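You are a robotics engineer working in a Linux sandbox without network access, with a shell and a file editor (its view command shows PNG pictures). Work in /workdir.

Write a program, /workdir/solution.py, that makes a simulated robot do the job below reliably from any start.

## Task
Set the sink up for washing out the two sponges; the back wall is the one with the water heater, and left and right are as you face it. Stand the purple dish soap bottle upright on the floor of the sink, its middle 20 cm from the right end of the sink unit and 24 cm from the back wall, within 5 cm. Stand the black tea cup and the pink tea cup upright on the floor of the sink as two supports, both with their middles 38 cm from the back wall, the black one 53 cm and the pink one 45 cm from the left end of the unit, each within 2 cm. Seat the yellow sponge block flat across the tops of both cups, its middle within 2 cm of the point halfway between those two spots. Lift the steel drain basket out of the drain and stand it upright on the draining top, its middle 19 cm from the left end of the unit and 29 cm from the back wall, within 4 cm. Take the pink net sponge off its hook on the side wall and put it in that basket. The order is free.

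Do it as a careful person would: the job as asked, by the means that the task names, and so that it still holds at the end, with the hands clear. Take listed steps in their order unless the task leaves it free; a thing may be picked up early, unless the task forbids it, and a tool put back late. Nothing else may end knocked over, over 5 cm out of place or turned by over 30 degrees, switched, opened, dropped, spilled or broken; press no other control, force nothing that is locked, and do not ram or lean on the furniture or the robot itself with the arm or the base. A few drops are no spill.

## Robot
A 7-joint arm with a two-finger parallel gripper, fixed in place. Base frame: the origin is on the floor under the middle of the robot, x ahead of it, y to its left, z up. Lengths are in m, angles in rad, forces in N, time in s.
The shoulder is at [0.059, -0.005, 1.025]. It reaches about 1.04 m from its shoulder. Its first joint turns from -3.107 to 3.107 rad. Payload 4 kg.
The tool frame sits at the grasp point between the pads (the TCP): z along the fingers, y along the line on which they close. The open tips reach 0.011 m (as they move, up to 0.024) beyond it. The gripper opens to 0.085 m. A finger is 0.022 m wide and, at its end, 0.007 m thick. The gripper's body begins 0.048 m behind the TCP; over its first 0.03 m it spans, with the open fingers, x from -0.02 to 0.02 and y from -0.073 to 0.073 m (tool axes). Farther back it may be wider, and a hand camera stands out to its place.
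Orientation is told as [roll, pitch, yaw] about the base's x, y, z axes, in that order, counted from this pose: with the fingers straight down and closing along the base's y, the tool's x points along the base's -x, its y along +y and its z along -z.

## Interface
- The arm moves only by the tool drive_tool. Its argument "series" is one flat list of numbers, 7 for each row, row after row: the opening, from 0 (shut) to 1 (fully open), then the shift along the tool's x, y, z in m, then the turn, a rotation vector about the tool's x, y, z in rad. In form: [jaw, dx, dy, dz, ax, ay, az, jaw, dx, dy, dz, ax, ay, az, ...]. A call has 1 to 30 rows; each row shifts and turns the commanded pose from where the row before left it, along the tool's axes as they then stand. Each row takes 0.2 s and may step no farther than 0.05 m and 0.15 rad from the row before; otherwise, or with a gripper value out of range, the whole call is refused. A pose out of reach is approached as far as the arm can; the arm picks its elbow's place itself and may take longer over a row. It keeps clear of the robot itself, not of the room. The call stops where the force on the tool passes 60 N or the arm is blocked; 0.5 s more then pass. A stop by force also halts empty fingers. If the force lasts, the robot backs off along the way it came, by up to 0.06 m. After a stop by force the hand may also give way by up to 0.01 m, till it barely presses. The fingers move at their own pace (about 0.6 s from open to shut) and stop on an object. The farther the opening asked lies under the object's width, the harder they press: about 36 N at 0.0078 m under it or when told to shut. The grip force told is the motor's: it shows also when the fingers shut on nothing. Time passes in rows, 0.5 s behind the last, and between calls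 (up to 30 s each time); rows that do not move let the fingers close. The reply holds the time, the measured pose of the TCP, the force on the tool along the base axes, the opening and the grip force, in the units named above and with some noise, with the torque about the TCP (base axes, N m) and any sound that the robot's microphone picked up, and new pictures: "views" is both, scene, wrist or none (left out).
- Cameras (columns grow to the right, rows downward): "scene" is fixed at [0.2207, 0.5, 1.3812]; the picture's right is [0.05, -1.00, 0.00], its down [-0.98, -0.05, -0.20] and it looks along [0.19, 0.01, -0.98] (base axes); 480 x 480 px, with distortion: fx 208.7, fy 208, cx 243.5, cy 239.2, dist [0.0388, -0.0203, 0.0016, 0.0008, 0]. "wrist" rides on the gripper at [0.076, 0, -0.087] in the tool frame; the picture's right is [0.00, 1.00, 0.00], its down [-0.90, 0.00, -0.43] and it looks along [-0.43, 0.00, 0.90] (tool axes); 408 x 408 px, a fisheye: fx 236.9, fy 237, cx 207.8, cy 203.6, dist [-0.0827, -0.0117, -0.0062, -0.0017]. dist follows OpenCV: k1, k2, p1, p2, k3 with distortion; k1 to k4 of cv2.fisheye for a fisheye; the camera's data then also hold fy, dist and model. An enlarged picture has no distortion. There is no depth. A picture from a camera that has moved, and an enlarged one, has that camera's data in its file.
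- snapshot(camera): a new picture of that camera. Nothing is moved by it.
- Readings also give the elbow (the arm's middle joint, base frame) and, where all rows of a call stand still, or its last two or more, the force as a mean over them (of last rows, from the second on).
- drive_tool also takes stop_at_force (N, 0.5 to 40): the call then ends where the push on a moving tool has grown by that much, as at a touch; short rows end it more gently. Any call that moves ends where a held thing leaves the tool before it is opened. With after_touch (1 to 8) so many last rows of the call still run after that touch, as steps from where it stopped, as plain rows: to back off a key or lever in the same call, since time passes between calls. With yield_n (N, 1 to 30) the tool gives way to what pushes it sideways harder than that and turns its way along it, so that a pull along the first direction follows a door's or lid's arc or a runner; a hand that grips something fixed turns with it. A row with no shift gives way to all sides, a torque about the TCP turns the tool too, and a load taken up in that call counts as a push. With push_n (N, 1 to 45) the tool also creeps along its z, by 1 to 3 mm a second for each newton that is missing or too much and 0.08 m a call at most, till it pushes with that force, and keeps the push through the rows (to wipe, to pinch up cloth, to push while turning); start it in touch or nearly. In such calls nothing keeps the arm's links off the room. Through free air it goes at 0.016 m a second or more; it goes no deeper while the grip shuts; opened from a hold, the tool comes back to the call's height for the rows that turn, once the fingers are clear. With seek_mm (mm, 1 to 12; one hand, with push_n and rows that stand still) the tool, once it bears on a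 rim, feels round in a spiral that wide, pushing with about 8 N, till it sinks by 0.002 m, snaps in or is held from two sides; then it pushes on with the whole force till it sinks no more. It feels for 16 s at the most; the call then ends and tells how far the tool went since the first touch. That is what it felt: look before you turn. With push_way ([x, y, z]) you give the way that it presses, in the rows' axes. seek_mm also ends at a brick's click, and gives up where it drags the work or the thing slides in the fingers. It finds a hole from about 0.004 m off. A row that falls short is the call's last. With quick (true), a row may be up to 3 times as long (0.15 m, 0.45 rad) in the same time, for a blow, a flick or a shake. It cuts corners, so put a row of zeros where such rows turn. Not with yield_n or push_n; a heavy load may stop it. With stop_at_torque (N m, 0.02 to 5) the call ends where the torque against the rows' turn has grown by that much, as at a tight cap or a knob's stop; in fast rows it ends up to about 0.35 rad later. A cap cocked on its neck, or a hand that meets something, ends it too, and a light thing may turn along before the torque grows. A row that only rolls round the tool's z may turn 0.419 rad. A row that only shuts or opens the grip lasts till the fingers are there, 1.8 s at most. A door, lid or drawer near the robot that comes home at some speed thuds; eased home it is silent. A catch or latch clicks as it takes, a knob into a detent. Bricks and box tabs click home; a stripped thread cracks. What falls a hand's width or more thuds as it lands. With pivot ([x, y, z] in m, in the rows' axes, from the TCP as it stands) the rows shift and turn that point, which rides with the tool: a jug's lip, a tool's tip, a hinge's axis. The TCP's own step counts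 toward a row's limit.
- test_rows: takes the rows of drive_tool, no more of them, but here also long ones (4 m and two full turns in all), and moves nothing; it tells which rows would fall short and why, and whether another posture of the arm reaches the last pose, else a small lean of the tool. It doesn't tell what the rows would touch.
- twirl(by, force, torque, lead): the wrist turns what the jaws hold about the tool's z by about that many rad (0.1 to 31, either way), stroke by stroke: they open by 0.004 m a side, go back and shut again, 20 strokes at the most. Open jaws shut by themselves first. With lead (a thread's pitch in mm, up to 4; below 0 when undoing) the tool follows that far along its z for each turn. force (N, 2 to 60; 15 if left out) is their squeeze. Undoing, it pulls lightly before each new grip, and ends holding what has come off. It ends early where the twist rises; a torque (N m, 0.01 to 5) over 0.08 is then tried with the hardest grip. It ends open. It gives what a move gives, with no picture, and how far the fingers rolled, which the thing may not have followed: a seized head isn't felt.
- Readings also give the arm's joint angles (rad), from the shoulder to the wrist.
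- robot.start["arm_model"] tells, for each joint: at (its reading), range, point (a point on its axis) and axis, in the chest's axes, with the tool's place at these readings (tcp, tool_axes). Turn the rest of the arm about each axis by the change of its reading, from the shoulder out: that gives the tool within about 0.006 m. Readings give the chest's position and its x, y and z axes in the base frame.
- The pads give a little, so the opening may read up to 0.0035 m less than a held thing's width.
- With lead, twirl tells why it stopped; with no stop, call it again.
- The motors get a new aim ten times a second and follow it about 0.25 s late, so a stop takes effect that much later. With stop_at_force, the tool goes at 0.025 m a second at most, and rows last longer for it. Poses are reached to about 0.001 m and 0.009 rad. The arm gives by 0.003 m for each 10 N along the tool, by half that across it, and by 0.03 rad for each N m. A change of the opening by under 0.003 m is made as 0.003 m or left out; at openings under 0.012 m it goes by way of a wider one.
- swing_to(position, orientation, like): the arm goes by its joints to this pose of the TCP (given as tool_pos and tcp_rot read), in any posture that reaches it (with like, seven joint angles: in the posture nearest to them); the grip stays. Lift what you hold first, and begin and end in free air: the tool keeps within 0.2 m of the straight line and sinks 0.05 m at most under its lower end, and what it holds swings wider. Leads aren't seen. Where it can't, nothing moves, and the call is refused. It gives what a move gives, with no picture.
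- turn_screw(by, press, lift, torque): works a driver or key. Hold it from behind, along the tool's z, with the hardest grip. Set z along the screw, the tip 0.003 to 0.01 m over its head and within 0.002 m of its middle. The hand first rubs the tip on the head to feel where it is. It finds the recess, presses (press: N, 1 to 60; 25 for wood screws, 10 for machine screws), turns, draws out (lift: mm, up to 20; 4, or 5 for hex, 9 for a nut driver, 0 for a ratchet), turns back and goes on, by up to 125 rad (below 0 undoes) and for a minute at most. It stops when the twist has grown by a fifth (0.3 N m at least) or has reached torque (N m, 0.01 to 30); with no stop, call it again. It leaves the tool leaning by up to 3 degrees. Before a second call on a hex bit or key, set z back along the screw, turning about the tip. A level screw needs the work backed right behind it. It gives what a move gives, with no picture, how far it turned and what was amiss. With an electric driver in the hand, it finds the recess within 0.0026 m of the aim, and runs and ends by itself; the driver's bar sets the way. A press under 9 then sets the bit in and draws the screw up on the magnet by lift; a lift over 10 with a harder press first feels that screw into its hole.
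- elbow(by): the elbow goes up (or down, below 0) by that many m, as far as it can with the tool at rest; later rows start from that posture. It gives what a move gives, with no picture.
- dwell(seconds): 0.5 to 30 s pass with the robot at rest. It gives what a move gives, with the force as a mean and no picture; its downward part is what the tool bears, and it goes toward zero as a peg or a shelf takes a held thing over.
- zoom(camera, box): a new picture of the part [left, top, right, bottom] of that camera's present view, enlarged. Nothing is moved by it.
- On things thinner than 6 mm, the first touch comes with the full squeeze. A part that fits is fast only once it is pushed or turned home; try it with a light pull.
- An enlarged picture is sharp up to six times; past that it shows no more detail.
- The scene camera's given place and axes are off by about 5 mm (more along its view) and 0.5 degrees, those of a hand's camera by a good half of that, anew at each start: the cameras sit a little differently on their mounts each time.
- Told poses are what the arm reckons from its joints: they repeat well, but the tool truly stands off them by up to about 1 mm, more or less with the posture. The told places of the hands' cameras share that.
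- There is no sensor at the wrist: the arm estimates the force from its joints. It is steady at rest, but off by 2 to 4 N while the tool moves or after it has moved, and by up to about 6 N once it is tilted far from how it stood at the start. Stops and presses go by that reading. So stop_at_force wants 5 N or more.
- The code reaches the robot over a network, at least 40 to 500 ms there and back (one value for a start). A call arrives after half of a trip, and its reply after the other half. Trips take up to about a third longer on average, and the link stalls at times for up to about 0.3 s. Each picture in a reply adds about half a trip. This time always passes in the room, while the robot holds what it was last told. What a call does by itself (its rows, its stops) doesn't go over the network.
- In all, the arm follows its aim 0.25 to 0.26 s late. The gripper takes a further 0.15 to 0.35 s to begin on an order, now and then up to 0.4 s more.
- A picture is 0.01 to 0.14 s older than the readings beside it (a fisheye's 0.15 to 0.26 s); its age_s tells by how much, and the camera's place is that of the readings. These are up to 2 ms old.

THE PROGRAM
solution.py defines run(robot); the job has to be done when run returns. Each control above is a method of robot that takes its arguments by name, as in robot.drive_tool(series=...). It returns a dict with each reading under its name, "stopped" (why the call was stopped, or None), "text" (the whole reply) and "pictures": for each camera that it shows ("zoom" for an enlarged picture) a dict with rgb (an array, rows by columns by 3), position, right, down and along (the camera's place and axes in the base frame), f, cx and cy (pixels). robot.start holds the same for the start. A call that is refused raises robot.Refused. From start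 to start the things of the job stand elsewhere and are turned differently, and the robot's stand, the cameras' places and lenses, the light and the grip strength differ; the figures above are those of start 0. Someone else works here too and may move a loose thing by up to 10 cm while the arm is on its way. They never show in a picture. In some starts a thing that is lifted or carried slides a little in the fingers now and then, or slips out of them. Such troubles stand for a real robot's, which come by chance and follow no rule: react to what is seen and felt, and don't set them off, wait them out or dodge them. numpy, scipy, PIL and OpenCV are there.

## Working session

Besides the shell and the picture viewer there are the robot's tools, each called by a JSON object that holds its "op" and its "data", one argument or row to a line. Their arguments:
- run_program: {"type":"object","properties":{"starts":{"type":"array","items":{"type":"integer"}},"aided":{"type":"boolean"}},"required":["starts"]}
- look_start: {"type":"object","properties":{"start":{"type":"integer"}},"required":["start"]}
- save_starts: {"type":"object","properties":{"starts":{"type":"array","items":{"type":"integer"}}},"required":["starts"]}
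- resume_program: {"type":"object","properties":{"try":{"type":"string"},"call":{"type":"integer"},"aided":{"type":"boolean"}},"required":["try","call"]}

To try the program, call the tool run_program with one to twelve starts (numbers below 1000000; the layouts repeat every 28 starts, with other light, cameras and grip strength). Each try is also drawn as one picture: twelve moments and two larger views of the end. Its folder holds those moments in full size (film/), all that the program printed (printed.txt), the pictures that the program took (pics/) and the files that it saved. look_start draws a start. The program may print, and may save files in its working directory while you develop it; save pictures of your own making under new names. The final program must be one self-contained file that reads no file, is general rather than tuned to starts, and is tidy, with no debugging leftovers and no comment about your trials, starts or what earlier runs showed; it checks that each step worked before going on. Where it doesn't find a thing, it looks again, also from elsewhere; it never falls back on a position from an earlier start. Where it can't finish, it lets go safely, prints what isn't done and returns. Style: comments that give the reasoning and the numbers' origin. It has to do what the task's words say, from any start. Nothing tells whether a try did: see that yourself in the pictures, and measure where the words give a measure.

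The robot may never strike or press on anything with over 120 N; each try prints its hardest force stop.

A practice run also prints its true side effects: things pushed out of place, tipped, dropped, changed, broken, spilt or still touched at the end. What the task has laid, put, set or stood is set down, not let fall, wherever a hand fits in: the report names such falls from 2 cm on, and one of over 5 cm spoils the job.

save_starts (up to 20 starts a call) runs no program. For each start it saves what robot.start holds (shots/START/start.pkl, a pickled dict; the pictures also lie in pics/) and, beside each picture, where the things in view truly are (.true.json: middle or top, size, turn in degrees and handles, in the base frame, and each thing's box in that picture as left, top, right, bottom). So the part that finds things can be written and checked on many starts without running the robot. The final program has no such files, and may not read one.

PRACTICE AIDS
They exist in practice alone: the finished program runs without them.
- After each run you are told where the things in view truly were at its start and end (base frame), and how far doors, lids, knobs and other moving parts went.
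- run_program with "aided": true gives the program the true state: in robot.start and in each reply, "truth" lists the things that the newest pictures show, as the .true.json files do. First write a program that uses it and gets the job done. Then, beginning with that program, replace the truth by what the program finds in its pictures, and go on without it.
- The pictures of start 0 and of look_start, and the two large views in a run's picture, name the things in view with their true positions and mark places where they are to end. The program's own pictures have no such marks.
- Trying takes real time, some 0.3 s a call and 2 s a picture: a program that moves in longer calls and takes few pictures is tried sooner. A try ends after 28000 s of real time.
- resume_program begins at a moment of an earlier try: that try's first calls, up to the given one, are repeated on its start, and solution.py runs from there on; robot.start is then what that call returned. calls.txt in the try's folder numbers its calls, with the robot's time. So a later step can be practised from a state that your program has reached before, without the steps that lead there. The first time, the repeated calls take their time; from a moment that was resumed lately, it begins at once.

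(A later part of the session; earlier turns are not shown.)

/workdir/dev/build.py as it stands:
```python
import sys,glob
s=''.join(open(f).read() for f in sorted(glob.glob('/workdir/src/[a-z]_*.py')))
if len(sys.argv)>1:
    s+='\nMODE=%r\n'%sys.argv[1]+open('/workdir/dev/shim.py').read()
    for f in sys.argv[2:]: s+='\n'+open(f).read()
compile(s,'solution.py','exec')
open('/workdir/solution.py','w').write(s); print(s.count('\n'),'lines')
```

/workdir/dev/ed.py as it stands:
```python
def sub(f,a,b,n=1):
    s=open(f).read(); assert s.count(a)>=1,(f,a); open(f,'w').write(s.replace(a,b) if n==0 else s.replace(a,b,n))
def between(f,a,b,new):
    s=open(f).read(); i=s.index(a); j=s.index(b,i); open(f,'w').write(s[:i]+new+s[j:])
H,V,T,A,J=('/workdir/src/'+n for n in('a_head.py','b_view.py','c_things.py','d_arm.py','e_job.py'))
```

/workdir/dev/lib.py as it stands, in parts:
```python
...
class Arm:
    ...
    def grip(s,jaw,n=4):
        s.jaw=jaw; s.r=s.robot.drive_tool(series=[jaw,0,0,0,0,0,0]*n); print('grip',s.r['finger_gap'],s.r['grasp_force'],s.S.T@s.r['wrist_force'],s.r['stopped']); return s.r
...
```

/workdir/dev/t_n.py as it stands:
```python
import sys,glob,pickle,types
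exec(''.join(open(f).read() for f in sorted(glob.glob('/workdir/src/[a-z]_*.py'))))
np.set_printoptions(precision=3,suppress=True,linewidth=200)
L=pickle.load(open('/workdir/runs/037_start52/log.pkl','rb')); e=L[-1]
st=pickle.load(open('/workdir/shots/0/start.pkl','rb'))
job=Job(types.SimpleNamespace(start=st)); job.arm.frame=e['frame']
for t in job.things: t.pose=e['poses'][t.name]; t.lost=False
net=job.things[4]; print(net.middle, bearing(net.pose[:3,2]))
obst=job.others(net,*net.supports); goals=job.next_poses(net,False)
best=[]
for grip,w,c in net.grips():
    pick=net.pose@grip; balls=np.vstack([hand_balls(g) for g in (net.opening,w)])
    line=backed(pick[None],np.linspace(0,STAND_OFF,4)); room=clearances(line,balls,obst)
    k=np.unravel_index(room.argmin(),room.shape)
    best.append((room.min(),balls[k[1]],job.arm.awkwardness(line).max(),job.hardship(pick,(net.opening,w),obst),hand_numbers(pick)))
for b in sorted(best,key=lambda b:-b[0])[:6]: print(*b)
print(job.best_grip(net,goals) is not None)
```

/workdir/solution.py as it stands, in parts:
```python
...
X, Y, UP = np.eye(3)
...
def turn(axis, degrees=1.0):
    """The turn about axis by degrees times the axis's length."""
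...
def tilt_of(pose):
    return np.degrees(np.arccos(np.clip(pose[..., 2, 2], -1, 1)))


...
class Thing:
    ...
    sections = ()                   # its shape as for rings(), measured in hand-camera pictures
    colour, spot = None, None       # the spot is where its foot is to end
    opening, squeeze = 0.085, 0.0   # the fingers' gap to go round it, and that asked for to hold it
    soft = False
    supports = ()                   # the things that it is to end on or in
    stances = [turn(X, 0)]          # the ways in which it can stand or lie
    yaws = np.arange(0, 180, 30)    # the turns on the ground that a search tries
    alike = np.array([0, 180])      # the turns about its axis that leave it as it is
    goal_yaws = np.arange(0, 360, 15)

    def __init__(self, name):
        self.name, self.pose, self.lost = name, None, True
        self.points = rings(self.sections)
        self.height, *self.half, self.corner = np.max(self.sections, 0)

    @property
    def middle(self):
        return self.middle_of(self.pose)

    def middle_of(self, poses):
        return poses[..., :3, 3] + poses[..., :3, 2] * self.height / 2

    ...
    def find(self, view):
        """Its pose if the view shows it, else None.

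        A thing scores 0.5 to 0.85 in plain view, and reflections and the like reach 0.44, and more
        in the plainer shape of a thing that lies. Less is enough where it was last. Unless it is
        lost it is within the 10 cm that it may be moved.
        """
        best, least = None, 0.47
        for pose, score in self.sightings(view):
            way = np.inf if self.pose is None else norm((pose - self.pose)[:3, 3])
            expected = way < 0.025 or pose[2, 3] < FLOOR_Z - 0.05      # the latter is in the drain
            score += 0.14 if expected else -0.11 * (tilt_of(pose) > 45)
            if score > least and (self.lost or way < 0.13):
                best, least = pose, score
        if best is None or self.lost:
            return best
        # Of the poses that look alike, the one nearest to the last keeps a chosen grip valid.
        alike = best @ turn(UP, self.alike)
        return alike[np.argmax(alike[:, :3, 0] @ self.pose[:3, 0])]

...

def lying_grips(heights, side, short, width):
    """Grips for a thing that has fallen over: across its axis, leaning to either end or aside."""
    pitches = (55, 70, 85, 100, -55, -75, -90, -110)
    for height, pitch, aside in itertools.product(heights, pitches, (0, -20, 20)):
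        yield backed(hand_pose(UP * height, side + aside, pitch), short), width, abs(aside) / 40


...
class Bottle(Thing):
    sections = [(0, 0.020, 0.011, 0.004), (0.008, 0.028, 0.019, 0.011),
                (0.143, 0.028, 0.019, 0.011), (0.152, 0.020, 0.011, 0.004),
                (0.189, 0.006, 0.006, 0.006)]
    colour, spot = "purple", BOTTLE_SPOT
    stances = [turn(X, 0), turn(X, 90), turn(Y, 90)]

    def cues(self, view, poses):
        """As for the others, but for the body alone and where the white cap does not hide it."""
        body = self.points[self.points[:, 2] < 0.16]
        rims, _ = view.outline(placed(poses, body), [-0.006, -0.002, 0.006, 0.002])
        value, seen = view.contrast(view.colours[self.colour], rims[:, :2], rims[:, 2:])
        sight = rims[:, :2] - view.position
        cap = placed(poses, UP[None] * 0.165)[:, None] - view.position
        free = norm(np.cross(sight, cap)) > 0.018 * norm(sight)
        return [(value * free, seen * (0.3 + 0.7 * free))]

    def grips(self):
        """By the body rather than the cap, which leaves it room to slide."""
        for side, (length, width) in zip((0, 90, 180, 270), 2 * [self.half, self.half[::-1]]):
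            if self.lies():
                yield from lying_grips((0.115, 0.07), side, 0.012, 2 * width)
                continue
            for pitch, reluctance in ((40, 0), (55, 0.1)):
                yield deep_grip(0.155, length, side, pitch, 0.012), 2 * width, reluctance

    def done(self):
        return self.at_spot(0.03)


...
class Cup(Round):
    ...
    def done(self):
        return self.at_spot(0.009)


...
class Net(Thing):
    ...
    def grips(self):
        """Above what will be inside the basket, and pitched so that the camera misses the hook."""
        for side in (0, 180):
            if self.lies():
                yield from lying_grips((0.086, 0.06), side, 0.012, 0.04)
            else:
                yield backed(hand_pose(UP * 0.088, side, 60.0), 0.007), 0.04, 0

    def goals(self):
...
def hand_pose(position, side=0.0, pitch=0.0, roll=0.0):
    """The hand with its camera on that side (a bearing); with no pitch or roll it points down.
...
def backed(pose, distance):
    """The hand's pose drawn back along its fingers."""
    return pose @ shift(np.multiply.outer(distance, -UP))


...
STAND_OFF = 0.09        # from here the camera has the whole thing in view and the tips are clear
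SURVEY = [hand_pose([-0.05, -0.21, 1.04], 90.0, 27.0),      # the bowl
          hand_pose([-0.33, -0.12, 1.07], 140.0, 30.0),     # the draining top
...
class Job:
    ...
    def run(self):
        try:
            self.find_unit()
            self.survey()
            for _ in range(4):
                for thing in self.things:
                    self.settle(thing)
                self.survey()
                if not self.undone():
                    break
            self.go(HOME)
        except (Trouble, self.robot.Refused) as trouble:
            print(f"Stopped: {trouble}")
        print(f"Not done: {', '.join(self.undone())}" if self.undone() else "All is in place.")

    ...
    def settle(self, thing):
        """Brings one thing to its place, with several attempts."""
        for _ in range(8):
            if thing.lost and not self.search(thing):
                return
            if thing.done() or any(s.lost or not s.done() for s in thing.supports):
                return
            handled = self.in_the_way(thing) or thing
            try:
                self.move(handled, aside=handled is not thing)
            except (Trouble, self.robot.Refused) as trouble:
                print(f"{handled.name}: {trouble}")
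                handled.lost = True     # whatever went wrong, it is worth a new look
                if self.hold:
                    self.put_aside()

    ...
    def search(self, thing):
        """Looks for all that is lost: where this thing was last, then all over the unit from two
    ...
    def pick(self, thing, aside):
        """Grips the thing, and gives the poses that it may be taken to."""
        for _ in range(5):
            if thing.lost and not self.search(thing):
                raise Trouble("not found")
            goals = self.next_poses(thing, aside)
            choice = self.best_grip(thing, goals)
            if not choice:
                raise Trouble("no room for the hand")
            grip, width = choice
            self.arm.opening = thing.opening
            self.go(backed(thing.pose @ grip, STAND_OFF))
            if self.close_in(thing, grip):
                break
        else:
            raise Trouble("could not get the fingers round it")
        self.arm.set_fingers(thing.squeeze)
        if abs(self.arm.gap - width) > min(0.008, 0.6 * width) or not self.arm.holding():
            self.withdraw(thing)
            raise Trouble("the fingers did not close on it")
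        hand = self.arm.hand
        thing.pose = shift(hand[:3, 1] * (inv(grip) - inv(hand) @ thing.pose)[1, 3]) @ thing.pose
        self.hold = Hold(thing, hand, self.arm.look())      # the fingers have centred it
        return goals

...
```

```bash
cd /workdir && python - <<'E'
exec(open('/workdir/dev/ed.py').read())
sub(T,'''    goal_yaws = np.arange(0, 360, 15)

    def __init__(self, name):
        self.name, self.pose, self.lost = name, None, True
''','''    goal_yaws = np.arange(0, 360, 15)
    doubt = 0.11                    # what is taken off the score of a fit in which it lies

    def __init__(self, name):
        self.name, self.pose, self.lost, self.mishaps = name, None, True, 0
''')
sub(T,'else -0.11 * (tilt_of(pose) > 45)','else -self.doubt * (tilt_of(pose) > 45)')
sub(T,'''    stances = [turn(X, 0), turn(X, 90), turn(Y, 90)]
''','''    stances = [turn(X, 0), turn(X, 90), turn(Y, 90)]
    doubt = 0.03        # its colour tells it from the steel, standing or lying
''')
sub(T,'def lying_grips(heights, side, short, width):','def lying_grips(heights, side, short, width, reluctance=0.0):')
sub(T,'''        yield backed(hand_pose(UP * height, side + aside, pitch), short), width, abs(aside) / 40
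''','''        grip = backed(hand_pose(UP * height, side + aside, pitch), short)
        yield grip, width, reluctance + abs(aside) / 40
''')
sub(T,'''                yield from lying_grips((0.086, 0.06), side, 0.012, 0.04)
''','''                yield from lying_grips((0.086, 0.06), side, 0.012, 0.04)
                # In the fillet of the bowl's wall the tips have room only for a shallower grip.
                yield from lying_grips([0.086], side, 0.017, 0.04, reluctance=2)
''')
sub(J,'''SURVEY = [''','''MOST_MISHAPS = 6        # for one thing; more would only repeat what does not work
SURVEY = [''')
sub(J,'''            if thing.lost and not self.search(thing):
                return
            if thing.done()''','''            if thing.mishaps >= MOST_MISHAPS or (thing.lost and not self.search(thing)):
                return
            if thing.done()''')
sub(J,'''                handled.lost = True     # whatever''','''                thing.mishaps += 1
                handled.lost = True     # whatever''')
sub(J,'''        for _ in range(5):
            if thing.lost and not self.search(thing):
                raise''','''        for _ in range(4):
            if thing.lost and not self.search(thing):
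                raise''')
E
awk 'length>100' src/*.py; python dev/build.py; (timeout 40 python dev/t_b.py 52 | cut -c1-80 & timeout 40 python dev/t_n.py | tail -1; wait); grep -n "open(\|pickle\|truth\|start [0-9]" solution.py | grep -v "def \|self.grip_is_open"; tail -3 solution.py
```

```text
1568 lines
True
52 9 search:s up 0.55 ly 0.64 lyerr [0. 1. 1.] axis 17 -> 90 true tilt 96
52 23 search:s up 0.61 ly 0.69 lyerr [-1. -1.  1.] axis 15 -> 90 true tilt 96
52 36 search:s up 0.56 ly 0.69 lyerr [0. 0. 1.] axis 15 -> 90 true tilt 96
52 49 search:s up 0.60 ly 0.71 lyerr [0. 0. 1.] axis 15 -> 90 true tilt 96
52 10 close_in up 0.56 ly 0.72 lyerr [2. 0. 1.] axis 15 -> 90 true tilt 96
52 12 close_in up 0.44 ly 0.80 lyerr [1. 1. 1.] axis 16 -> 90 true tilt 96
52 13 close_in up 0.34 ly 0.81 lyerr [3. 2. 1.] axis 16 -> 90 true tilt 96

def run(robot):
    Job(robot).run()
```

{"op": "run_program", "data": {
  "starts": [56,59,61,64,66,69,71,74,76,79,81,83]
}}

```text
start 56: the program ran to its end; ended at 392 s after 211 calls; force stops 0; side effects: none; picture: runs/038_start56/film.png
truly, at the start (base frame, m): dish soap bottle middle [0.152, 0.668, 0.894], turned 136.0 degrees; sink bowl top [0.485, 0.349, 0.64], turned -45.0 degrees; tea cup middle [-0.013, 0.664, 0.839], turned -88.0 degrees; tea cup middle [0.141, 0.566, 0.839], turned -45.0 degrees; kitchen sponge middle [0.516, 0.205, 0.655]; drain basket middle [0.52, 0.382, 0.588], turned -25.0 degrees; draining top top [0.127, 0.651, 0.8], turned -45.0 degrees; net sponge middle [0.662, 0.066, 1.163], turned -40.0 degrees; heater ignition button middle [0.451, 0.593, 1.093], slid to -0.0 (shut 0.0, open 0.005); heater outlet hose middle [0.483, 0.523, 0.988], turned to 0.0 degrees (shut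 0.0, open 40.0); heater temperature dial middle [0.462, 0.603, 1.093], turned to 100.0 degrees (shut 0.0, open 200.0); heater outlet lever middle [0.513, 0.409, 0.94], turned to 0.0 degrees (shut 0.0, open 70.0); heater capacity slider middle [0.459, 0.647, 1.018], slid to 0.032 (shut 0.0, open 0.032)
truly, at the end (base frame, m): dish soap bottle middle [0.641, 0.294, 0.734], turned 153.0 degrees; sink bowl top [0.485, 0.349, 0.64], turned -45.0 degrees; tea cup middle [0.359, 0.377, 0.679], turned -64.0 degrees; tea cup middle [0.303, 0.438, 0.679], turned -45.0 degrees; kitchen sponge middle [0.33, 0.411, 0.733]; drain basket middle [0.184, 0.689, 0.838], turned 14.0 degrees; draining top top [0.127, 0.651, 0.8], turned -45.0 degrees; net sponge middle [0.176, 0.709, 0.877], turned 107.0 degrees; heater outlet lever middle [0.513, 0.409, 0.94], turned to 0.0 degrees (shut 0.0, open 70.0); heater outlet hose middle [0.483, 0.523, 0.988], turned to 0.0 degrees (shut 0.0, open 40.0); heater ignition button middle [0.451, 0.593, 1.093], slid to -0.0 (shut 0.0, open 0.005); heater temperature dial middle [0.462, 0.603, 1.093], turned to 100.0 degrees (shut 0.0, open 200.0); heater water valve middle [0.655, 0.54, 1.049], turned to 180.0 degrees (shut 0.0, open 180.0)
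truly, parts that move: heater ignition button slides from 0 (shut) to 5 (open) mm: -0 at the start, -0 to -0 on the way, -0 at the end; heater outlet hose turns from 0 (shut) to 40 (open) degrees: 0 at the start, 0 to 0 on the way, 0 at the end; heater temperature dial turns from 0 (shut) to 200 (open) degrees: 100 at the start, 100 to 100 on the way, 100 at the end; heater outlet lever turns from 0 (shut) to 70 (open) degrees: 0 at the start, 0 to 0 on the way, 0 at the end; heater capacity slider slides from 0 (shut) to 32 (open) mm: 32 at the start, 32 to 32 on the way, 32 at the end; cold tap spout turns from 0 (shut) to 100 (open) degrees: 0 at the start, 0 to 0 on the way, 0 at the end; spare gas cock turns from 0 (shut) to 90 (open) degrees: 0 at the start, 0 to 0 on the way, 0 at the end; heater battery drawer slides from 0 (shut) to 85 (open) mm: 0 at the start, 0 to 0 on the way, 0 at the end
yellow sponge: the arm fell short
All is in place.

start 59: the program ran to its end; ended at 365 s after 180 calls; force stops 0; side effects: none; picture: runs/038_start59/film.png
truly, at the start (base frame, m): dish soap bottle middle [0.138, 0.751, 0.894], turned 101.0 degrees; sink bowl top [0.556, 0.35, 0.64], turned -45.0 degrees; tea cup middle [0.072, 0.68, 0.839], turned 38.0 degrees; tea cup middle [0.231, 0.565, 0.839], turned 129.0 degrees; kitchen sponge middle [0.587, 0.205, 0.655]; drain basket middle [0.591, 0.382, 0.588], turned -25.0 degrees; draining top top [0.198, 0.651, 0.8], turned -45.0 degrees; net sponge middle [0.733, 0.066, 1.163], turned -40.0 degrees; heater outlet lever middle [0.584, 0.409, 0.94], turned to 0.0 degrees (shut 0.0, open 70.0); heater outlet hose middle [0.553, 0.523, 0.988], turned to 0.0 degrees (shut 0.0, open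 40.0); cold tap spout middle [0.746, 0.415, 0.922], turned to 0.0 degrees (shut 0.0, open 100.0); heater ignition button middle [0.522, 0.593, 1.093], slid to -0.0 (shut 0.0, open 0.005); heater temperature dial middle [0.532, 0.604, 1.093], turned to 100.0 degrees (shut 0.0, open 200.0)
truly, at the end (base frame, m): dish soap bottle middle [0.711, 0.291, 0.734], turned 57.0 degrees; sink bowl top [0.556, 0.35, 0.64], turned -45.0 degrees; tea cup middle [0.431, 0.376, 0.679], turned 54.0 degrees; tea cup middle [0.374, 0.432, 0.679], turned 121.0 degrees; kitchen sponge middle [0.401, 0.407, 0.733]; drain basket middle [0.252, 0.685, 0.838], turned 15.0 degrees; draining top top [0.198, 0.651, 0.8], turned -45.0 degrees; net sponge middle [0.266, 0.653, 0.876], turned 109.0 degrees; heater outlet lever middle [0.584, 0.409, 0.94], turned to 0.0 degrees (shut 0.0, open 70.0); heater outlet hose middle [0.553, 0.523, 0.988], turned to 0.0 degrees (shut 0.0, open 40.0); heater ignition button middle [0.522, 0.593, 1.093], slid to -0.0 (shut 0.0, open 0.005); heater temperature dial middle [0.532, 0.604, 1.093], turned to 100.0 degrees (shut 0.0, open 200.0); heater capacity slider middle [0.529, 0.647, 1.018], slid to 0.032 (shut 0.0, open 0.032); heater water valve middle [0.725, 0.541, 1.049], turned to 180.0 degrees (shut 0.0, open 180.0)
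truly, parts that move: heater outlet lever turns from 0 (shut) to 70 (open) degrees: 0 at the start, 0 to 0 on the way, 0 at the end; heater outlet hose turns from 0 (shut) to 40 (open) degrees: 0 at the start, 0 to 0 on the way, 0 at the end; cold tap spout turns from 0 (shut) to 100 (open) degrees: 0 at the start, 0 to 0 on the way, 0 at the end; heater ignition button slides from 0 (shut) to 5 (open) mm: -0 at the start, -0 to -0 on the way, -0 at the end; heater temperature dial turns from 0 (shut) to 200 (open) degrees: 100 at the start, 100 to 100 on the way, 100 at the end; heater capacity slider slides from 0 (shut) to 32 (open) mm: 32 at the start, 32 to 32 on the way, 32 at the end; heater battery drawer slides from 0 (shut) to 85 (open) mm: 0 at the start, 0 to 0 on the way, 0 at the end; spare gas cock turns from 0 (shut) to 90 (open) degrees: 0 at the start, 0 to 0 on the way, 0 at the end
All is in place.

start 61: the program ran to its end; ended at 434 s after 202 calls; force stops 0; side effects: none; picture: runs/038_start61/film.png
truly, at the start (base frame, m): dish soap bottle middle [0.202, 0.677, 0.894], turned 89.0 degrees; sink bowl top [0.556, 0.279, 0.64], turned -45.0 degrees; tea cup middle [0.126, 0.538, 0.839], turned 116.0 degrees; tea cup middle [0.23, 0.485, 0.839], turned 126.0 degrees; kitchen sponge middle [0.587, 0.135, 0.655]; drain basket middle [0.591, 0.311, 0.588], turned -25.0 degrees; draining top top [0.198, 0.58, 0.8], turned -45.0 degrees; net sponge middle [0.733, -0.005, 1.163], turned -40.0 degrees; heater gas cock middle [0.304, 0.827, 1.007], turned to 90.0 degrees (shut 0.0, open 90.0)
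truly, at the end (base frame, m): dish soap bottle middle [0.71, 0.222, 0.734], turned 58.0 degrees; sink bowl top [0.556, 0.279, 0.64], turned -45.0 degrees; tea cup middle [0.427, 0.307, 0.679], turned 113.0 degrees; tea cup middle [0.371, 0.362, 0.679], turned 120.0 degrees; kitchen sponge middle [0.402, 0.334, 0.733]; drain basket middle [0.25, 0.616, 0.838], turned 14.0 degrees; draining top top [0.198, 0.58, 0.8], turned -45.0 degrees; net sponge middle [0.257, 0.58, 0.876], turned 102.0 degrees; heater outlet lever middle [0.584, 0.338, 0.94], turned to 0.0 degrees (shut 0.0, open 70.0); heater outlet hose middle [0.553, 0.453, 0.988], turned to 0.0 degrees (shut 0.0, open 40.0); heater ignition button middle [0.522, 0.522, 1.093], slid to -0.0 (shut 0.0, open 0.005); heater temperature dial middle [0.532, 0.533, 1.093], turned to 100.0 degrees (shut 0.0, open 200.0); heater capacity slider middle [0.529, 0.577, 1.018], slid to 0.032 (shut 0.0, open 0.032); heater water valve middle [0.725, 0.47, 1.049], turned to 180.0 degrees (shut 0.0, open 180.0)
truly, parts that move: heater gas cock turns from 0 (shut) to 90 (open) degrees: 90 at the start, 90 to 90 on the way, 90 at the end; heater outlet lever turns from 0 (shut) to 70 (open) degrees: 0 at the start, 0 to 0 on the way, 0 at the end; heater outlet hose turns from 0 (shut) to 40 (open) degrees: 0 at the start, 0 to 0 on the way, 0 at the end; heater ignition button slides from 0 (shut) to 5 (open) mm: -0 at the start, -0 to -0 on the way, -0 at the end; heater temperature dial turns from 0 (shut) to 200 (open) degrees: 100 at the start, 100 to 100 on the way, 100 at the end; heater capacity slider slides from 0 (shut) to 32 (open) mm: 32 at the start, 32 to 32 on the way, 32 at the end; cold tap spout turns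 from 0 (shut) to 100 (open) degrees: 0 at the start, 0 to 0 on the way, 0 at the end; heater battery drawer slides from 0 (shut) to 85 (open) mm: 0 at the start, 0 to 0 on the way, 0 at the end
soap bottle: it did not come up well, so it is gripped anew
All is in place.

start 64: the program ran to its end; ended at 362 s after 180 calls; force stops 0; side effects: none; picture: runs/038_start64/film.png
truly, at the start (base frame, m): dish soap bottle middle [0.15, 0.59, 0.894], turned -76.0 degrees; sink bowl top [0.52, 0.243, 0.64], turned -45.0 degrees; tea cup middle [0.07, 0.537, 0.839], turned -45.0 degrees; tea cup middle [0.206, 0.413, 0.839], turned 66.0 degrees; kitchen sponge middle [0.551, 0.099, 0.655]; drain basket middle [0.556, 0.276, 0.588], turned -25.0 degrees; draining top top [0.162, 0.545, 0.8], turned -45.0 degrees; net sponge middle [0.698, -0.04, 1.163], turned -40.0 degrees; heater outlet lever middle [0.549, 0.303, 0.94], turned to 0.0 degrees (shut 0.0, open 70.0); heater outlet hose middle [0.518, 0.417, 0.988], turned to 0.0 degrees (shut 0.0, open 40.0); cold tap spout middle [0.711, 0.309, 0.922], turned to 0.0 degrees (shut 0.0, open 100.0); heater ignition button middle [0.486, 0.487, 1.093], slid to -0.0 (shut 0.0, open 0.005); heater water valve middle [0.69, 0.434, 1.049], turned to 180.0 degrees (shut 0.0, open 180.0); cold tap handle middle [0.728, 0.396, 1.042], turned to 0.0 degrees (shut 0.0, open 150.0); heater temperature dial middle [0.497, 0.497, 1.093], turned to 100.0 degrees (shut 0.0, open 200.0); heater capacity slider middle [0.494, 0.541, 1.018], slid to 0.032 (shut 0.0, open 0.032)
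truly, at the end (base frame, m): dish soap bottle middle [0.677, 0.182, 0.734], turned -123.0 degrees; sink bowl top [0.52, 0.243, 0.64], turned -45.0 degrees; tea cup middle [0.397, 0.268, 0.679], turned -46.0 degrees; tea cup middle [0.343, 0.326, 0.679], turned 73.0 degrees; kitchen sponge middle [0.364, 0.303, 0.733]; drain basket middle [0.229, 0.578, 0.838], turned 17.0 degrees; draining top top [0.162, 0.545, 0.8], turned -45.0 degrees; net sponge middle [0.241, 0.543, 0.876], turned 106.0 degrees; heater outlet lever middle [0.549, 0.303, 0.94], turned to 0.0 degrees (shut 0.0, open 70.0); heater outlet hose middle [0.518, 0.417, 0.988], turned to 0.0 degrees (shut 0.0, open 40.0); heater ignition button middle [0.486, 0.487, 1.093], slid to -0.0 (shut 0.0, open 0.005); heater temperature dial middle [0.497, 0.497, 1.093], turned to 100.0 degrees (shut 0.0, open 200.0); heater capacity slider middle [0.494, 0.541, 1.018], slid to 0.032 (shut 0.0, open 0.032); heater water valve middle [0.69, 0.434, 1.049], turned to 180.0 degrees (shut 0.0, open 180.0)
truly, parts that move: heater outlet lever turns from 0 (shut) to 70 (open) degrees: 0 at the start, 0 to 0 on the way, 0 at the end; heater outlet hose turns from 0 (shut) to 40 (open) degrees: 0 at the start, 0 to 0 on the way, 0 at the end; cold tap spout turns from 0 (shut) to 100 (open) degrees: 0 at the start, 0 to 0 on the way, 0 at the end; heater ignition button slides from 0 (shut) to 5 (open) mm: -0 at the start, -0 to -0 on the way, -0 at the end; heater water valve turns from 0 (shut) to 180 (open) degrees: 180 at the start, 180 to 180 on the way, 180 at the end; cold tap handle turns from 0 (shut) to 150 (open) degrees: 0 at the start, 0 to 0 on the way, 0 at the end; heater temperature dial turns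 from 0 (shut) to 200 (open) degrees: 100 at the start, 100 to 100 on the way, 100 at the end; heater capacity slider slides from 0 (shut) to 32 (open) mm: 32 at the start, 32 to 32 on the way, 32 at the end
All is in place.

start 66: the program ran to its end; ended at 327 s after 176 calls; force stops 0; side effects: none; picture: runs/038_start66/film.png
truly, at the start (base frame, m): dish soap bottle middle [0.141, 0.676, 0.894], turned -37.0 degrees; sink bowl top [0.485, 0.279, 0.64], turned -45.0 degrees; tea cup middle [0.075, 0.547, 0.839], turned 133.0 degrees; tea cup middle [0.179, 0.463, 0.839], turned -52.0 degrees; kitchen sponge middle [0.516, 0.135, 0.655]; drain basket middle [0.52, 0.311, 0.588], turned -25.0 degrees; draining top top [0.127, 0.58, 0.8], turned -45.0 degrees; net sponge middle [0.662, -0.005, 1.163], turned -40.0 degrees; heater outlet lever middle [0.513, 0.338, 0.94], turned to 0.0 degrees (shut 0.0, open 70.0); cold tap spout middle [0.675, 0.344, 0.922], turned to 0.0 degrees (shut 0.0, open 100.0); heater outlet hose middle [0.483, 0.453, 0.988], turned to 0.0 degrees (shut 0.0, open 40.0)
truly, at the end (base frame, m): dish soap bottle middle [0.637, 0.217, 0.734], turned -32.0 degrees; sink bowl top [0.485, 0.279, 0.64], turned -45.0 degrees; tea cup middle [0.354, 0.31, 0.679], turned 133.0 degrees; tea cup middle [0.298, 0.368, 0.679], turned -46.0 degrees; kitchen sponge middle [0.329, 0.338, 0.733]; drain basket middle [0.184, 0.619, 0.838], turned 13.0 degrees; draining top top [0.127, 0.58, 0.8], turned -45.0 degrees; net sponge middle [0.187, 0.584, 0.876], turned 100.0 degrees; heater outlet lever middle [0.513, 0.338, 0.94], turned to 0.0 degrees (shut 0.0, open 70.0); heater outlet hose middle [0.483, 0.453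, 0.988], turned to 0.0 degrees (shut 0.0, open 40.0); heater ignition button middle [0.451, 0.522, 1.093], slid to -0.0 (shut 0.0, open 0.005); heater temperature dial middle [0.462, 0.533, 1.093], turned to 100.0 degrees (shut 0.0, open 200.0); heater water valve middle [0.655, 0.47, 1.049], turned to 180.0 degrees (shut 0.0, open 180.0)
truly, parts that move: heater outlet lever turns from 0 (shut) to 70 (open) degrees: 0 at the start, 0 to 0 on the way, 0 at the end; cold tap spout turns from 0 (shut) to 100 (open) degrees: 0 at the start, 0 to 0 on the way, 0 at the end; heater outlet hose turns from 0 (shut) to 40 (open) degrees: 0 at the start, 0 to 0 on the way, 0 at the end; heater ignition button slides from 0 (shut) to 5 (open) mm: -0 at the start, -0 to -0 on the way, -0 at the end; heater temperature dial turns from 0 (shut) to 200 (open) degrees: 100 at the start, 100 to 100 on the way, 100 at the end; heater water valve turns from 0 (shut) to 180 (open) degrees: 180 at the start, 180 to 180 on the way, 180 at the end; heater battery drawer slides from 0 (shut) to 85 (open) mm: 0 at the start, 0 to 0 on the way, 0 at the end; spare gas cock turns from 0 (shut) to 90 (open) degrees: 0 at the start, 0 to 0 on the way, 0 at the end
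All is in place.

start 69: the program ran to its end; ended at 402 s after 182 calls; force stops 0; side effects: none; picture: runs/038_start69/film.png
truly, at the start (base frame, m): dish soap bottle middle [0.155, 0.613, 0.894], turned 27.0 degrees; sink bowl top [0.52, 0.314, 0.64], turned -45.0 degrees; tea cup middle [0.058, 0.646, 0.839], turned -161.0 degrees; tea cup middle [0.177, 0.53, 0.839], turned -45.0 degrees; kitchen sponge middle [0.551, 0.17, 0.655]; drain basket middle [0.556, 0.347, 0.588], turned -25.0 degrees; net sponge middle [0.697, 0.031, 1.163], turned -40.0 degrees; heater outlet lever middle [0.549, 0.374, 0.94], turned to 0.0 degrees (shut 0.0, open 70.0); heater outlet hose middle [0.518, 0.488, 0.988], turned to 0.0 degrees (shut 0.0, open 40.0); cold tap spout middle [0.711, 0.38, 0.922], turned to 0.0 degrees (shut 0.0, open 100.0)
truly, at the end (base frame, m): dish soap bottle middle [0.684, 0.251, 0.734], turned 47.0 degrees; sink bowl top [0.52, 0.314, 0.64], turned -45.0 degrees; tea cup middle [0.402, 0.332, 0.679], turned -156.0 degrees; tea cup middle [0.348, 0.386, 0.679], turned -45.0 degrees; kitchen sponge middle [0.372, 0.362, 0.733]; drain basket middle [0.225, 0.637, 0.838], turned 14.0 degrees; draining top top [0.162, 0.615, 0.8], turned -45.0 degrees; net sponge middle [0.236, 0.602, 0.876], turned 107.0 degrees; heater outlet lever middle [0.549, 0.374, 0.94], turned to 0.0 degrees (shut 0.0, open 70.0); heater outlet hose middle [0.518, 0.488, 0.988], turned to 0.0 degrees (shut 0.0, open 40.0); heater ignition button middle [0.486, 0.557, 1.093], slid to -0.0 (shut 0.0, open 0.005); heater temperature dial middle [0.497, 0.568, 1.093], turned to 100.0 degrees (shut 0.0, open 200.0); heater water valve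 middle [0.69, 0.505, 1.049], turned to 180.0 degrees (shut 0.0, open 180.0); cold tap spout middle [0.711, 0.38, 0.922], turned to 0.0 degrees (shut 0.0, open 100.0)
truly, parts that move: heater outlet lever turns from 0 (shut) to 70 (open) degrees: 0 at the start, 0 to 0 on the way, 0 at the end; heater outlet hose turns from 0 (shut) to 40 (open) degrees: 0 at the start, 0 to 0 on the way, 0 at the end; cold tap spout turns from 0 (shut) to 100 (open) degrees: 0 at the start, 0 to 0 on the way, 0 at the end; heater ignition button slides from 0 (shut) to 5 (open) mm: -0 at the start, -0 to -0 on the way, -0 at the end; heater temperature dial turns from 0 (shut) to 200 (open) degrees: 100 at the start, 100 to 100 on the way, 100 at the end; heater water valve turns from 0 (shut) to 180 (open) degrees: 180 at the start, 180 to 180 on the way, 180 at the end; heater battery drawer slides from 0 (shut) to 85 (open) mm: 0 at the start, 0 to 0 on the way, 0 at the end; spare gas cock turns from 0 (shut) to 90 (open) degrees: 0 at the start, 0 to 0 on the way, 0 at the end
All is in place.

start 71: the program ran to its end; ended at 361 s after 188 calls; force stops 0; side effects: none; picture: runs/038_start71/film.png
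truly, at the start (base frame, m): dish soap bottle middle [0.156, 0.586, 0.894], turned 116.0 degrees; sink bowl top [0.52, 0.243, 0.64], turned -45.0 degrees; tea cup middle [0.07, 0.537, 0.839], turned -45.0 degrees; tea cup middle [0.203, 0.456, 0.839], turned 98.0 degrees; kitchen sponge middle [0.551, 0.099, 0.655]; drain basket middle [0.556, 0.276, 0.588], turned -25.0 degrees; draining top top [0.162, 0.545, 0.8], turned -45.0 degrees; net sponge middle [0.698, -0.04, 1.163], turned -40.0 degrees; heater outlet lever middle [0.549, 0.303, 0.94], turned to 0.0 degrees (shut 0.0, open 70.0); cold tap spout middle [0.711, 0.309, 0.922], turned to 0.0 degrees (shut 0.0, open 100.0); heater outlet hose middle [0.518, 0.417, 0.988], turned to 0.0 degrees (shut 0.0, open 40.0); cold tap handle middle [0.728, 0.396, 1.042], turned to 0.0 degrees (shut 0.0, open 150.0)
truly, at the end (base frame, m): dish soap bottle middle [0.677, 0.186, 0.734], turned 62.0 degrees; sink bowl top [0.52, 0.243, 0.64], turned -45.0 degrees; tea cup middle [0.391, 0.267, 0.679], turned -37.0 degrees; tea cup middle [0.334, 0.323, 0.679], turned 100.0 degrees; kitchen sponge middle [0.361, 0.296, 0.733]; drain basket middle [0.211, 0.567, 0.838], turned 17.0 degrees; draining top top [0.162, 0.545, 0.8], turned -45.0 degrees; net sponge middle [0.217, 0.538, 0.866], turned 107.0 degrees; heater outlet lever middle [0.549, 0.303, 0.94], turned to 0.0 degrees (shut 0.0, open 70.0); heater outlet hose middle [0.518, 0.417, 0.988], turned to 0.0 degrees (shut 0.0, open 40.0); heater ignition button middle [0.486, 0.487, 1.093], slid to -0.0 (shut 0.0, open 0.005); heater temperature dial middle [0.497, 0.497, 1.093], turned to 100.0 degrees (shut 0.0, open 200.0)
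truly, parts that move: heater outlet lever turns from 0 (shut) to 70 (open) degrees: 0 at the start, 0 to 0 on the way, 0 at the end; cold tap spout turns from 0 (shut) to 100 (open) degrees: 0 at the start, 0 to 0 on the way, 0 at the end; heater outlet hose turns from 0 (shut) to 40 (open) degrees: 0 at the start, 0 to 0 on the way, 0 at the end; cold tap handle turns from 0 (shut) to 150 (open) degrees: 0 at the start, 0 to 0 on the way, 0 at the end; heater ignition button slides from 0 (shut) to 5 (open) mm: -0 at the start, -0 to -0 on the way, -0 at the end; heater temperature dial turns from 0 (shut) to 200 (open) degrees: 100 at the start, 100 to 100 on the way, 100 at the end; heater battery drawer slides from 0 (shut) to 85 (open) mm: 0 at the start, 0 to 0 on the way, 0 at the end; spare gas cock turns from 0 (shut) to 90 (open) degrees: 0 at the start, 0 to 0 on the way, 0 at the end
net sponge: did not feel the ground where it should be
All is in place.

start 74: the program ran to its end; ended at 399 s after 179 calls; force stops 0; side effects: none; picture: runs/038_start74/film.png
truly, at the start (base frame, m): dish soap bottle middle [0.13, 0.662, 0.894], turned 158.0 degrees; sink bowl top [0.52, 0.314, 0.64], turned -45.0 degrees; tea cup middle [0.017, 0.636, 0.839], turned 79.0 degrees; tea cup middle [0.206, 0.498, 0.839], turned 41.0 degrees; kitchen sponge middle [0.551, 0.17, 0.655]; drain basket middle [0.556, 0.347, 0.588], turned -25.0 degrees; draining top top [0.162, 0.615, 0.8], turned -45.0 degrees; net sponge middle [0.697, 0.031, 1.163], turned -40.0 degrees
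truly, at the end (base frame, m): dish soap bottle middle [0.673, 0.257, 0.734], turned 148.0 degrees; sink bowl top [0.52, 0.314, 0.64], turned -45.0 degrees; tea cup middle [0.389, 0.341, 0.679], turned 103.0 degrees; tea cup middle [0.33, 0.401, 0.679], turned 49.0 degrees; kitchen sponge middle [0.363, 0.369, 0.733]; drain basket middle [0.221, 0.655, 0.838], turned 16.0 degrees; draining top top [0.162, 0.615, 0.8], turned -45.0 degrees; net sponge middle [0.226, 0.621, 0.876], turned 105.0 degrees; heater outlet lever middle [0.549, 0.374, 0.94], turned to 0.0 degrees (shut 0.0, open 70.0); heater outlet hose middle [0.518, 0.488, 0.988], turned to 0.0 degrees (shut 0.0, open 40.0); heater ignition button middle [0.486, 0.557, 1.093], slid to -0.0 (shut 0.0, open 0.005); heater temperature dial middle [0.497, 0.568, 1.093], turned to 100.0 degrees (shut 0.0, open 200.0); heater capacity slider middle [0.494, 0.612, 1.018], slid to 0.032 (shut 0.0, open 0.032)
truly, parts that move: heater outlet lever turns from 0 (shut) to 70 (open) degrees: 0 at the start, 0 to 0 on the way, 0 at the end; heater outlet hose turns from 0 (shut) to 40 (open) degrees: 0 at the start, 0 to 0 on the way, 0 at the end; heater ignition button slides from 0 (shut) to 5 (open) mm: -0 at the start, -0 to -0 on the way, -0 at the end; heater temperature dial turns from 0 (shut) to 200 (open) degrees: 100 at the start, 100 to 100 on the way, 100 at the end; heater capacity slider slides from 0 (shut) to 32 (open) mm: 32 at the start, 32 to 32 on the way, 32 at the end; cold tap spout turns from 0 (shut) to 100 (open) degrees: 0 at the start, 0 to 0 on the way, 0 at the end; spare gas cock turns from 0 (shut) to 90 (open) degrees: 0 at the start, 0 to 0 on the way, 0 at the end; heater battery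 drawer slides from 0 (shut) to 85 (open) mm: 0 at the start, 0 to 0 on the way, 0 at the end
All is in place.

start 76: the program ran to its end; ended at 335 s after 174 calls; force stops 0; side effects: none; picture: runs/038_start76/film.png
truly, at the start (base frame, m): dish soap bottle middle [0.106, 0.779, 0.894], turned 80.0 degrees; sink bowl top [0.485, 0.349, 0.64], turned -45.0 degrees; tea cup middle [0.003, 0.694, 0.839], turned -90.0 degrees; tea cup middle [0.125, 0.583, 0.839], turned -43.0 degrees; kitchen sponge middle [0.516, 0.205, 0.655]; drain basket middle [0.52, 0.382, 0.588], turned -25.0 degrees; draining top top [0.127, 0.651, 0.8], turned -45.0 degrees; net sponge middle [0.662, 0.066, 1.163], turned -40.0 degrees; heater outlet lever middle [0.513, 0.409, 0.94], turned to 0.0 degrees (shut 0.0, open 70.0); heater outlet hose middle [0.483, 0.523, 0.988], turned to 0.0 degrees (shut 0.0, open 40.0); heater ignition button middle [0.451, 0.593, 1.093], slid to -0.0 (shut 0.0, open 0.005); heater temperature dial middle [0.462, 0.603, 1.093], turned to 100.0 degrees (shut 0.0, open 200.0); cold tap spout middle [0.676, 0.415, 0.922], turned to 0.0 degrees (shut 0.0, open 100.0); cold tap handle middle [0.693, 0.502, 1.042], turned to 0.0 degrees (shut 0.0, open 150.0)
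truly, at the end (base frame, m): dish soap bottle middle [0.643, 0.288, 0.734], turned 57.0 degrees; sink bowl top [0.485, 0.349, 0.64], turned -45.0 degrees; tea cup middle [0.363, 0.375, 0.679], turned -83.0 degrees; tea cup middle [0.306, 0.432, 0.679], turned -42.0 degrees; kitchen sponge middle [0.332, 0.406, 0.733]; drain basket middle [0.183, 0.683, 0.838], turned 17.0 degrees; draining top top [0.127, 0.651, 0.8], turned -45.0 degrees; net sponge middle [0.194, 0.648, 0.876], turned 107.0 degrees; heater outlet lever middle [0.513, 0.409, 0.94], turned to 0.0 degrees (shut 0.0, open 70.0); heater outlet hose middle [0.483, 0.523, 0.988], turned to 0.0 degrees (shut 0.0, open 40.0); heater ignition button middle [0.451, 0.593, 1.093], slid to -0.0 (shut 0.0, open 0.005); heater temperature dial middle [0.462, 0.603, 1.093], turned to 100.0 degrees (shut 0.0, open 200.0); heater water valve middle [0.655, 0.54, 1.049], turned to 180.0 degrees (shut 0.0, open 180.0)
truly, parts that move: heater outlet lever turns from 0 (shut) to 70 (open) degrees: 0 at the start, 0 to 0 on the way, 0 at the end; heater outlet hose turns from 0 (shut) to 40 (open) degrees: 0 at the start, 0 to 0 on the way, 0 at the end; heater ignition button slides from 0 (shut) to 5 (open) mm: -0 at the start, -0 to -0 on the way, -0 at the end; heater temperature dial turns from 0 (shut) to 200 (open) degrees: 100 at the start, 100 to 100 on the way, 100 at the end; cold tap spout turns from 0 (shut) to 100 (open) degrees: 0 at the start, 0 to 0 on the way, 0 at the end; cold tap handle turns from 0 (shut) to 150 (open) degrees: 0 at the start, 0 to 0 on the way, 0 at the end; heater battery drawer slides from 0 (shut) to 85 (open) mm: 0 at the start, 0 to 0 on the way, 0 at the end; spare gas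 cock turns from 0 (shut) to 90 (open) degrees: 0 at the start, 0 to 0 on the way, 0 at the end
All is in place.

start 79: the program ran to its end; ended at 339 s after 178 calls; force stops 0; side effects: none; picture: runs/038_start79/film.png
truly, at the start (base frame, m): dish soap bottle middle [0.16, 0.721, 0.894], turned -165.0 degrees; sink bowl top [0.485, 0.35, 0.64], turned -45.0 degrees; tea cup middle [0.061, 0.639, 0.839], turned 117.0 degrees; tea cup middle [0.141, 0.566, 0.839], turned -45.0 degrees; kitchen sponge middle [0.516, 0.205, 0.655]; drain basket middle [0.52, 0.382, 0.588], turned -25.0 degrees; draining top top [0.127, 0.651, 0.8], turned -45.0 degrees; net sponge middle [0.662, 0.066, 1.163], turned -40.0 degrees; heater ignition button middle [0.451, 0.593, 1.093], slid to -0.0 (shut 0.0, open 0.005); heater outlet hose middle [0.483, 0.523, 0.988], turned to 0.0 degrees (shut 0.0, open 40.0); heater temperature dial middle [0.462, 0.604, 1.093], turned to 100.0 degrees (shut 0.0, open 200.0); heater outlet lever middle [0.513, 0.409, 0.94], turned to 0.0 degrees (shut 0.0, open 70.0); heater battery drawer middle [0.392, 0.781, 1.076], slid to 0.0 (shut 0.0, open 0.085)
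truly, at the end (base frame, m): dish soap bottle middle [0.643, 0.293, 0.734], turned 148.0 degrees; sink bowl top [0.485, 0.35, 0.64], turned -45.0 degrees; tea cup middle [0.361, 0.377, 0.679], turned 118.0 degrees; tea cup middle [0.303, 0.435, 0.679], turned -48.0 degrees; kitchen sponge middle [0.334, 0.407, 0.733]; drain basket middle [0.183, 0.684, 0.838], turned 17.0 degrees; draining top top [0.127, 0.651, 0.8], turned -45.0 degrees; net sponge middle [0.196, 0.651, 0.876], turned 108.0 degrees; heater outlet lever middle [0.513, 0.409, 0.94], turned to 0.0 degrees (shut 0.0, open 70.0); heater outlet hose middle [0.483, 0.523, 0.988], turned to 0.0 degrees (shut 0.0, open 40.0); heater ignition button middle [0.451, 0.593, 1.093], slid to -0.0 (shut 0.0, open 0.005); heater temperature dial middle [0.462, 0.604, 1.093], turned to 100.0 degrees (shut 0.0, open 200.0); heater water valve middle [0.655, 0.54, 1.049], turned to 180.0 degrees (shut 0.0, open 180.0)
truly, parts that move: heater ignition button slides from 0 (shut) to 5 (open) mm: -0 at the start, -0 to -0 on the way, -0 at the end; heater outlet hose turns from 0 (shut) to 40 (open) degrees: 0 at the start, 0 to 0 on the way, 0 at the end; heater temperature dial turns from 0 (shut) to 200 (open) degrees: 100 at the start, 100 to 100 on the way, 100 at the end; heater outlet lever turns from 0 (shut) to 70 (open) degrees: 0 at the start, 0 to 0 on the way, 0 at the end; heater battery drawer slides from 0 (shut) to 85 (open) mm: 0 at the start, 0 to 0 on the way, 0 at the end; cold tap spout turns from 0 (shut) to 100 (open) degrees: 0 at the start, 0 to 0 on the way, 0 at the end; spare gas cock turns from 0 (shut) to 90 (open) degrees: 0 at the start, 0 to 0 on the way, 0 at the end; heater capacity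 slider slides from 0 (shut) to 32 (open) mm: 32 at the start, 32 to 32 on the way, 32 at the end
All is in place.

start 81: the program ran to its end; ended at 335 s after 172 calls; force stops 0; side effects: none; picture: runs/038_start81/film.png
truly, at the start (base frame, m): dish soap bottle middle [0.215, 0.661, 0.894], turned 90.0 degrees; sink bowl top [0.556, 0.35, 0.64], turned -45.0 degrees; tea cup middle [0.106, 0.644, 0.839], turned -45.0 degrees; tea cup middle [0.249, 0.542, 0.839], turned -39.0 degrees; kitchen sponge middle [0.587, 0.205, 0.655]; drain basket middle [0.591, 0.382, 0.588], turned -25.0 degrees; draining top top [0.198, 0.651, 0.8], turned -45.0 degrees; net sponge middle [0.733, 0.066, 1.163], turned -40.0 degrees; heater outlet hose middle [0.553, 0.523, 0.988], turned to 0.0 degrees (shut 0.0, open 40.0); heater outlet lever middle [0.584, 0.409, 0.94], turned to 0.0 degrees (shut 0.0, open 70.0); heater ignition button middle [0.522, 0.593, 1.093], slid to -0.0 (shut 0.0, open 0.005); heater temperature dial middle [0.532, 0.604, 1.093], turned to 100.0 degrees (shut 0.0, open 200.0)
truly, at the end (base frame, m): dish soap bottle middle [0.716, 0.295, 0.734], turned 62.0 degrees; sink bowl top [0.556, 0.35, 0.64], turned -45.0 degrees; tea cup middle [0.436, 0.376, 0.679], turned -47.0 degrees; tea cup middle [0.378, 0.435, 0.679], turned -39.0 degrees; kitchen sponge middle [0.4, 0.414, 0.733]; drain basket middle [0.252, 0.683, 0.838], turned 15.0 degrees; draining top top [0.198, 0.651, 0.8], turned -45.0 degrees; net sponge middle [0.264, 0.65, 0.876], turned 107.0 degrees; heater outlet lever middle [0.584, 0.409, 0.94], turned to 0.0 degrees (shut 0.0, open 70.0); heater outlet hose middle [0.553, 0.523, 0.988],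 turned to 0.0 degrees (shut 0.0, open 40.0); heater ignition button middle [0.522, 0.593, 1.093], slid to -0.0 (shut 0.0, open 0.005); heater temperature dial middle [0.532, 0.604, 1.093], turned to 100.0 degrees (shut 0.0, open 200.0); heater water valve middle [0.725, 0.541, 1.049], turned to 180.0 degrees (shut 0.0, open 180.0); cold tap spout middle [0.746, 0.415, 0.922], turned to 0.0 degrees (shut 0.0, open 100.0)
truly, parts that move: heater outlet hose turns from 0 (shut) to 40 (open) degrees: 0 at the start, 0 to 0 on the way, 0 at the end; heater outlet lever turns from 0 (shut) to 70 (open) degrees: 0 at the start, 0 to 0 on the way, 0 at the end; heater ignition button slides from 0 (shut) to 5 (open) mm: -0 at the start, -0 to -0 on the way, -0 at the end; heater temperature dial turns from 0 (shut) to 200 (open) degrees: 100 at the start, 100 to 100 on the way, 100 at the end; cold tap spout turns from 0 (shut) to 100 (open) degrees: 0 at the start, 0 to 0 on the way, 0 at the end; heater battery drawer slides from 0 (shut) to 85 (open) mm: 0 at the start, 0 to 0 on the way, 0 at the end; spare gas cock turns from 0 (shut) to 90 (open) degrees: 0 at the start, 0 to 0 on the way, 0 at the end; heater gas cock turns from 0 (shut) to 90 (open) degrees: 90 at the start, 90 to 90 on the way, 90 at the end
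All is in place.

start 83: the program ran to its end; ended at 377 s after 212 calls; force stops 0; side effects: none; picture: runs/038_start83/film.png
truly, at the start (base frame, m): dish soap bottle middle [0.077, 0.721, 0.894], turned -56.0 degrees; sink bowl top [0.485, 0.349, 0.64], turned -45.0 degrees; tea cup middle [-0.003, 0.675, 0.839], turned 165.0 degrees; tea cup middle [0.128, 0.565, 0.839], turned -135.0 degrees; kitchen sponge middle [0.516, 0.205, 0.655]; drain basket middle [0.52, 0.382, 0.588], turned -25.0 degrees; draining top top [0.127, 0.651, 0.8], turned -45.0 degrees; net sponge middle [0.662, 0.066, 1.163], turned -40.0 degrees; heater ignition button middle [0.451, 0.593, 1.093], slid to -0.0 (shut 0.0, open 0.005); heater outlet hose middle [0.483, 0.523, 0.988], turned to 0.0 degrees (shut 0.0, open 40.0); heater temperature dial middle [0.462, 0.603, 1.093], turned to 100.0 degrees (shut 0.0, open 200.0); heater outlet lever middle [0.513, 0.409, 0.94], turned to 0.0 degrees (shut 0.0, open 70.0)
truly, at the end (base frame, m): dish soap bottle middle [0.646, 0.289, 0.734], turned -119.0 degrees; sink bowl top [0.485, 0.349, 0.64], turned -45.0 degrees; tea cup middle [0.369, 0.375, 0.679], turned 161.0 degrees; tea cup middle [0.314, 0.432, 0.679], turned -131.0 degrees; kitchen sponge middle [0.332, 0.414, 0.733]; drain basket middle [0.184, 0.684, 0.838], turned 17.0 degrees; draining top top [0.127, 0.651, 0.8], turned -45.0 degrees; net sponge middle [0.202, 0.655, 0.877], turned 119.0 degrees; heater outlet lever middle [0.513, 0.409, 0.94], turned to 0.0 degrees (shut 0.0, open 70.0); heater outlet hose middle [0.483, 0.523, 0.988], turned to 0.0 degrees (shut 0.0, open 40.0); heater ignition button middle [0.451, 0.593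, 1.093], slid to -0.0 (shut 0.0, open 0.005); heater temperature dial middle [0.462, 0.603, 1.093], turned to 100.0 degrees (shut 0.0, open 200.0); heater water valve middle [0.655, 0.54, 1.049], turned to 180.0 degrees (shut 0.0, open 180.0); cold tap spout middle [0.676, 0.415, 0.922], turned to 0.0 degrees (shut 0.0, open 100.0)
truly, parts that move: heater ignition button slides from 0 (shut) to 5 (open) mm: -0 at the start, -0 to -0 on the way, -0 at the end; heater outlet hose turns from 0 (shut) to 40 (open) degrees: 0 at the start, 0 to 0 on the way, 0 at the end; heater temperature dial turns from 0 (shut) to 200 (open) degrees: 100 at the start, 100 to 100 on the way, 100 at the end; heater outlet lever turns from 0 (shut) to 70 (open) degrees: 0 at the start, 0 to 0 on the way, 0 at the end; cold tap spout turns from 0 (shut) to 100 (open) degrees: 0 at the start, 0 to 0 on the way, 0 at the end; heater battery drawer slides from 0 (shut) to 85 (open) mm: 0 at the start, 0 to 0 on the way, 0 at the end; spare gas cock turns from 0 (shut) to 90 (open) degrees: 0 at the start, 0 to 0 on the way, 0 at the end; heater gas cock turns from 0 (shut) to 90 (open) degrees: 90 at the start, 90 to 90 on the way, 90 at the end
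soap bottle: it did not come up well, so it is gripped anew
black cup: it slipped out of the fingers
All is in place.
```

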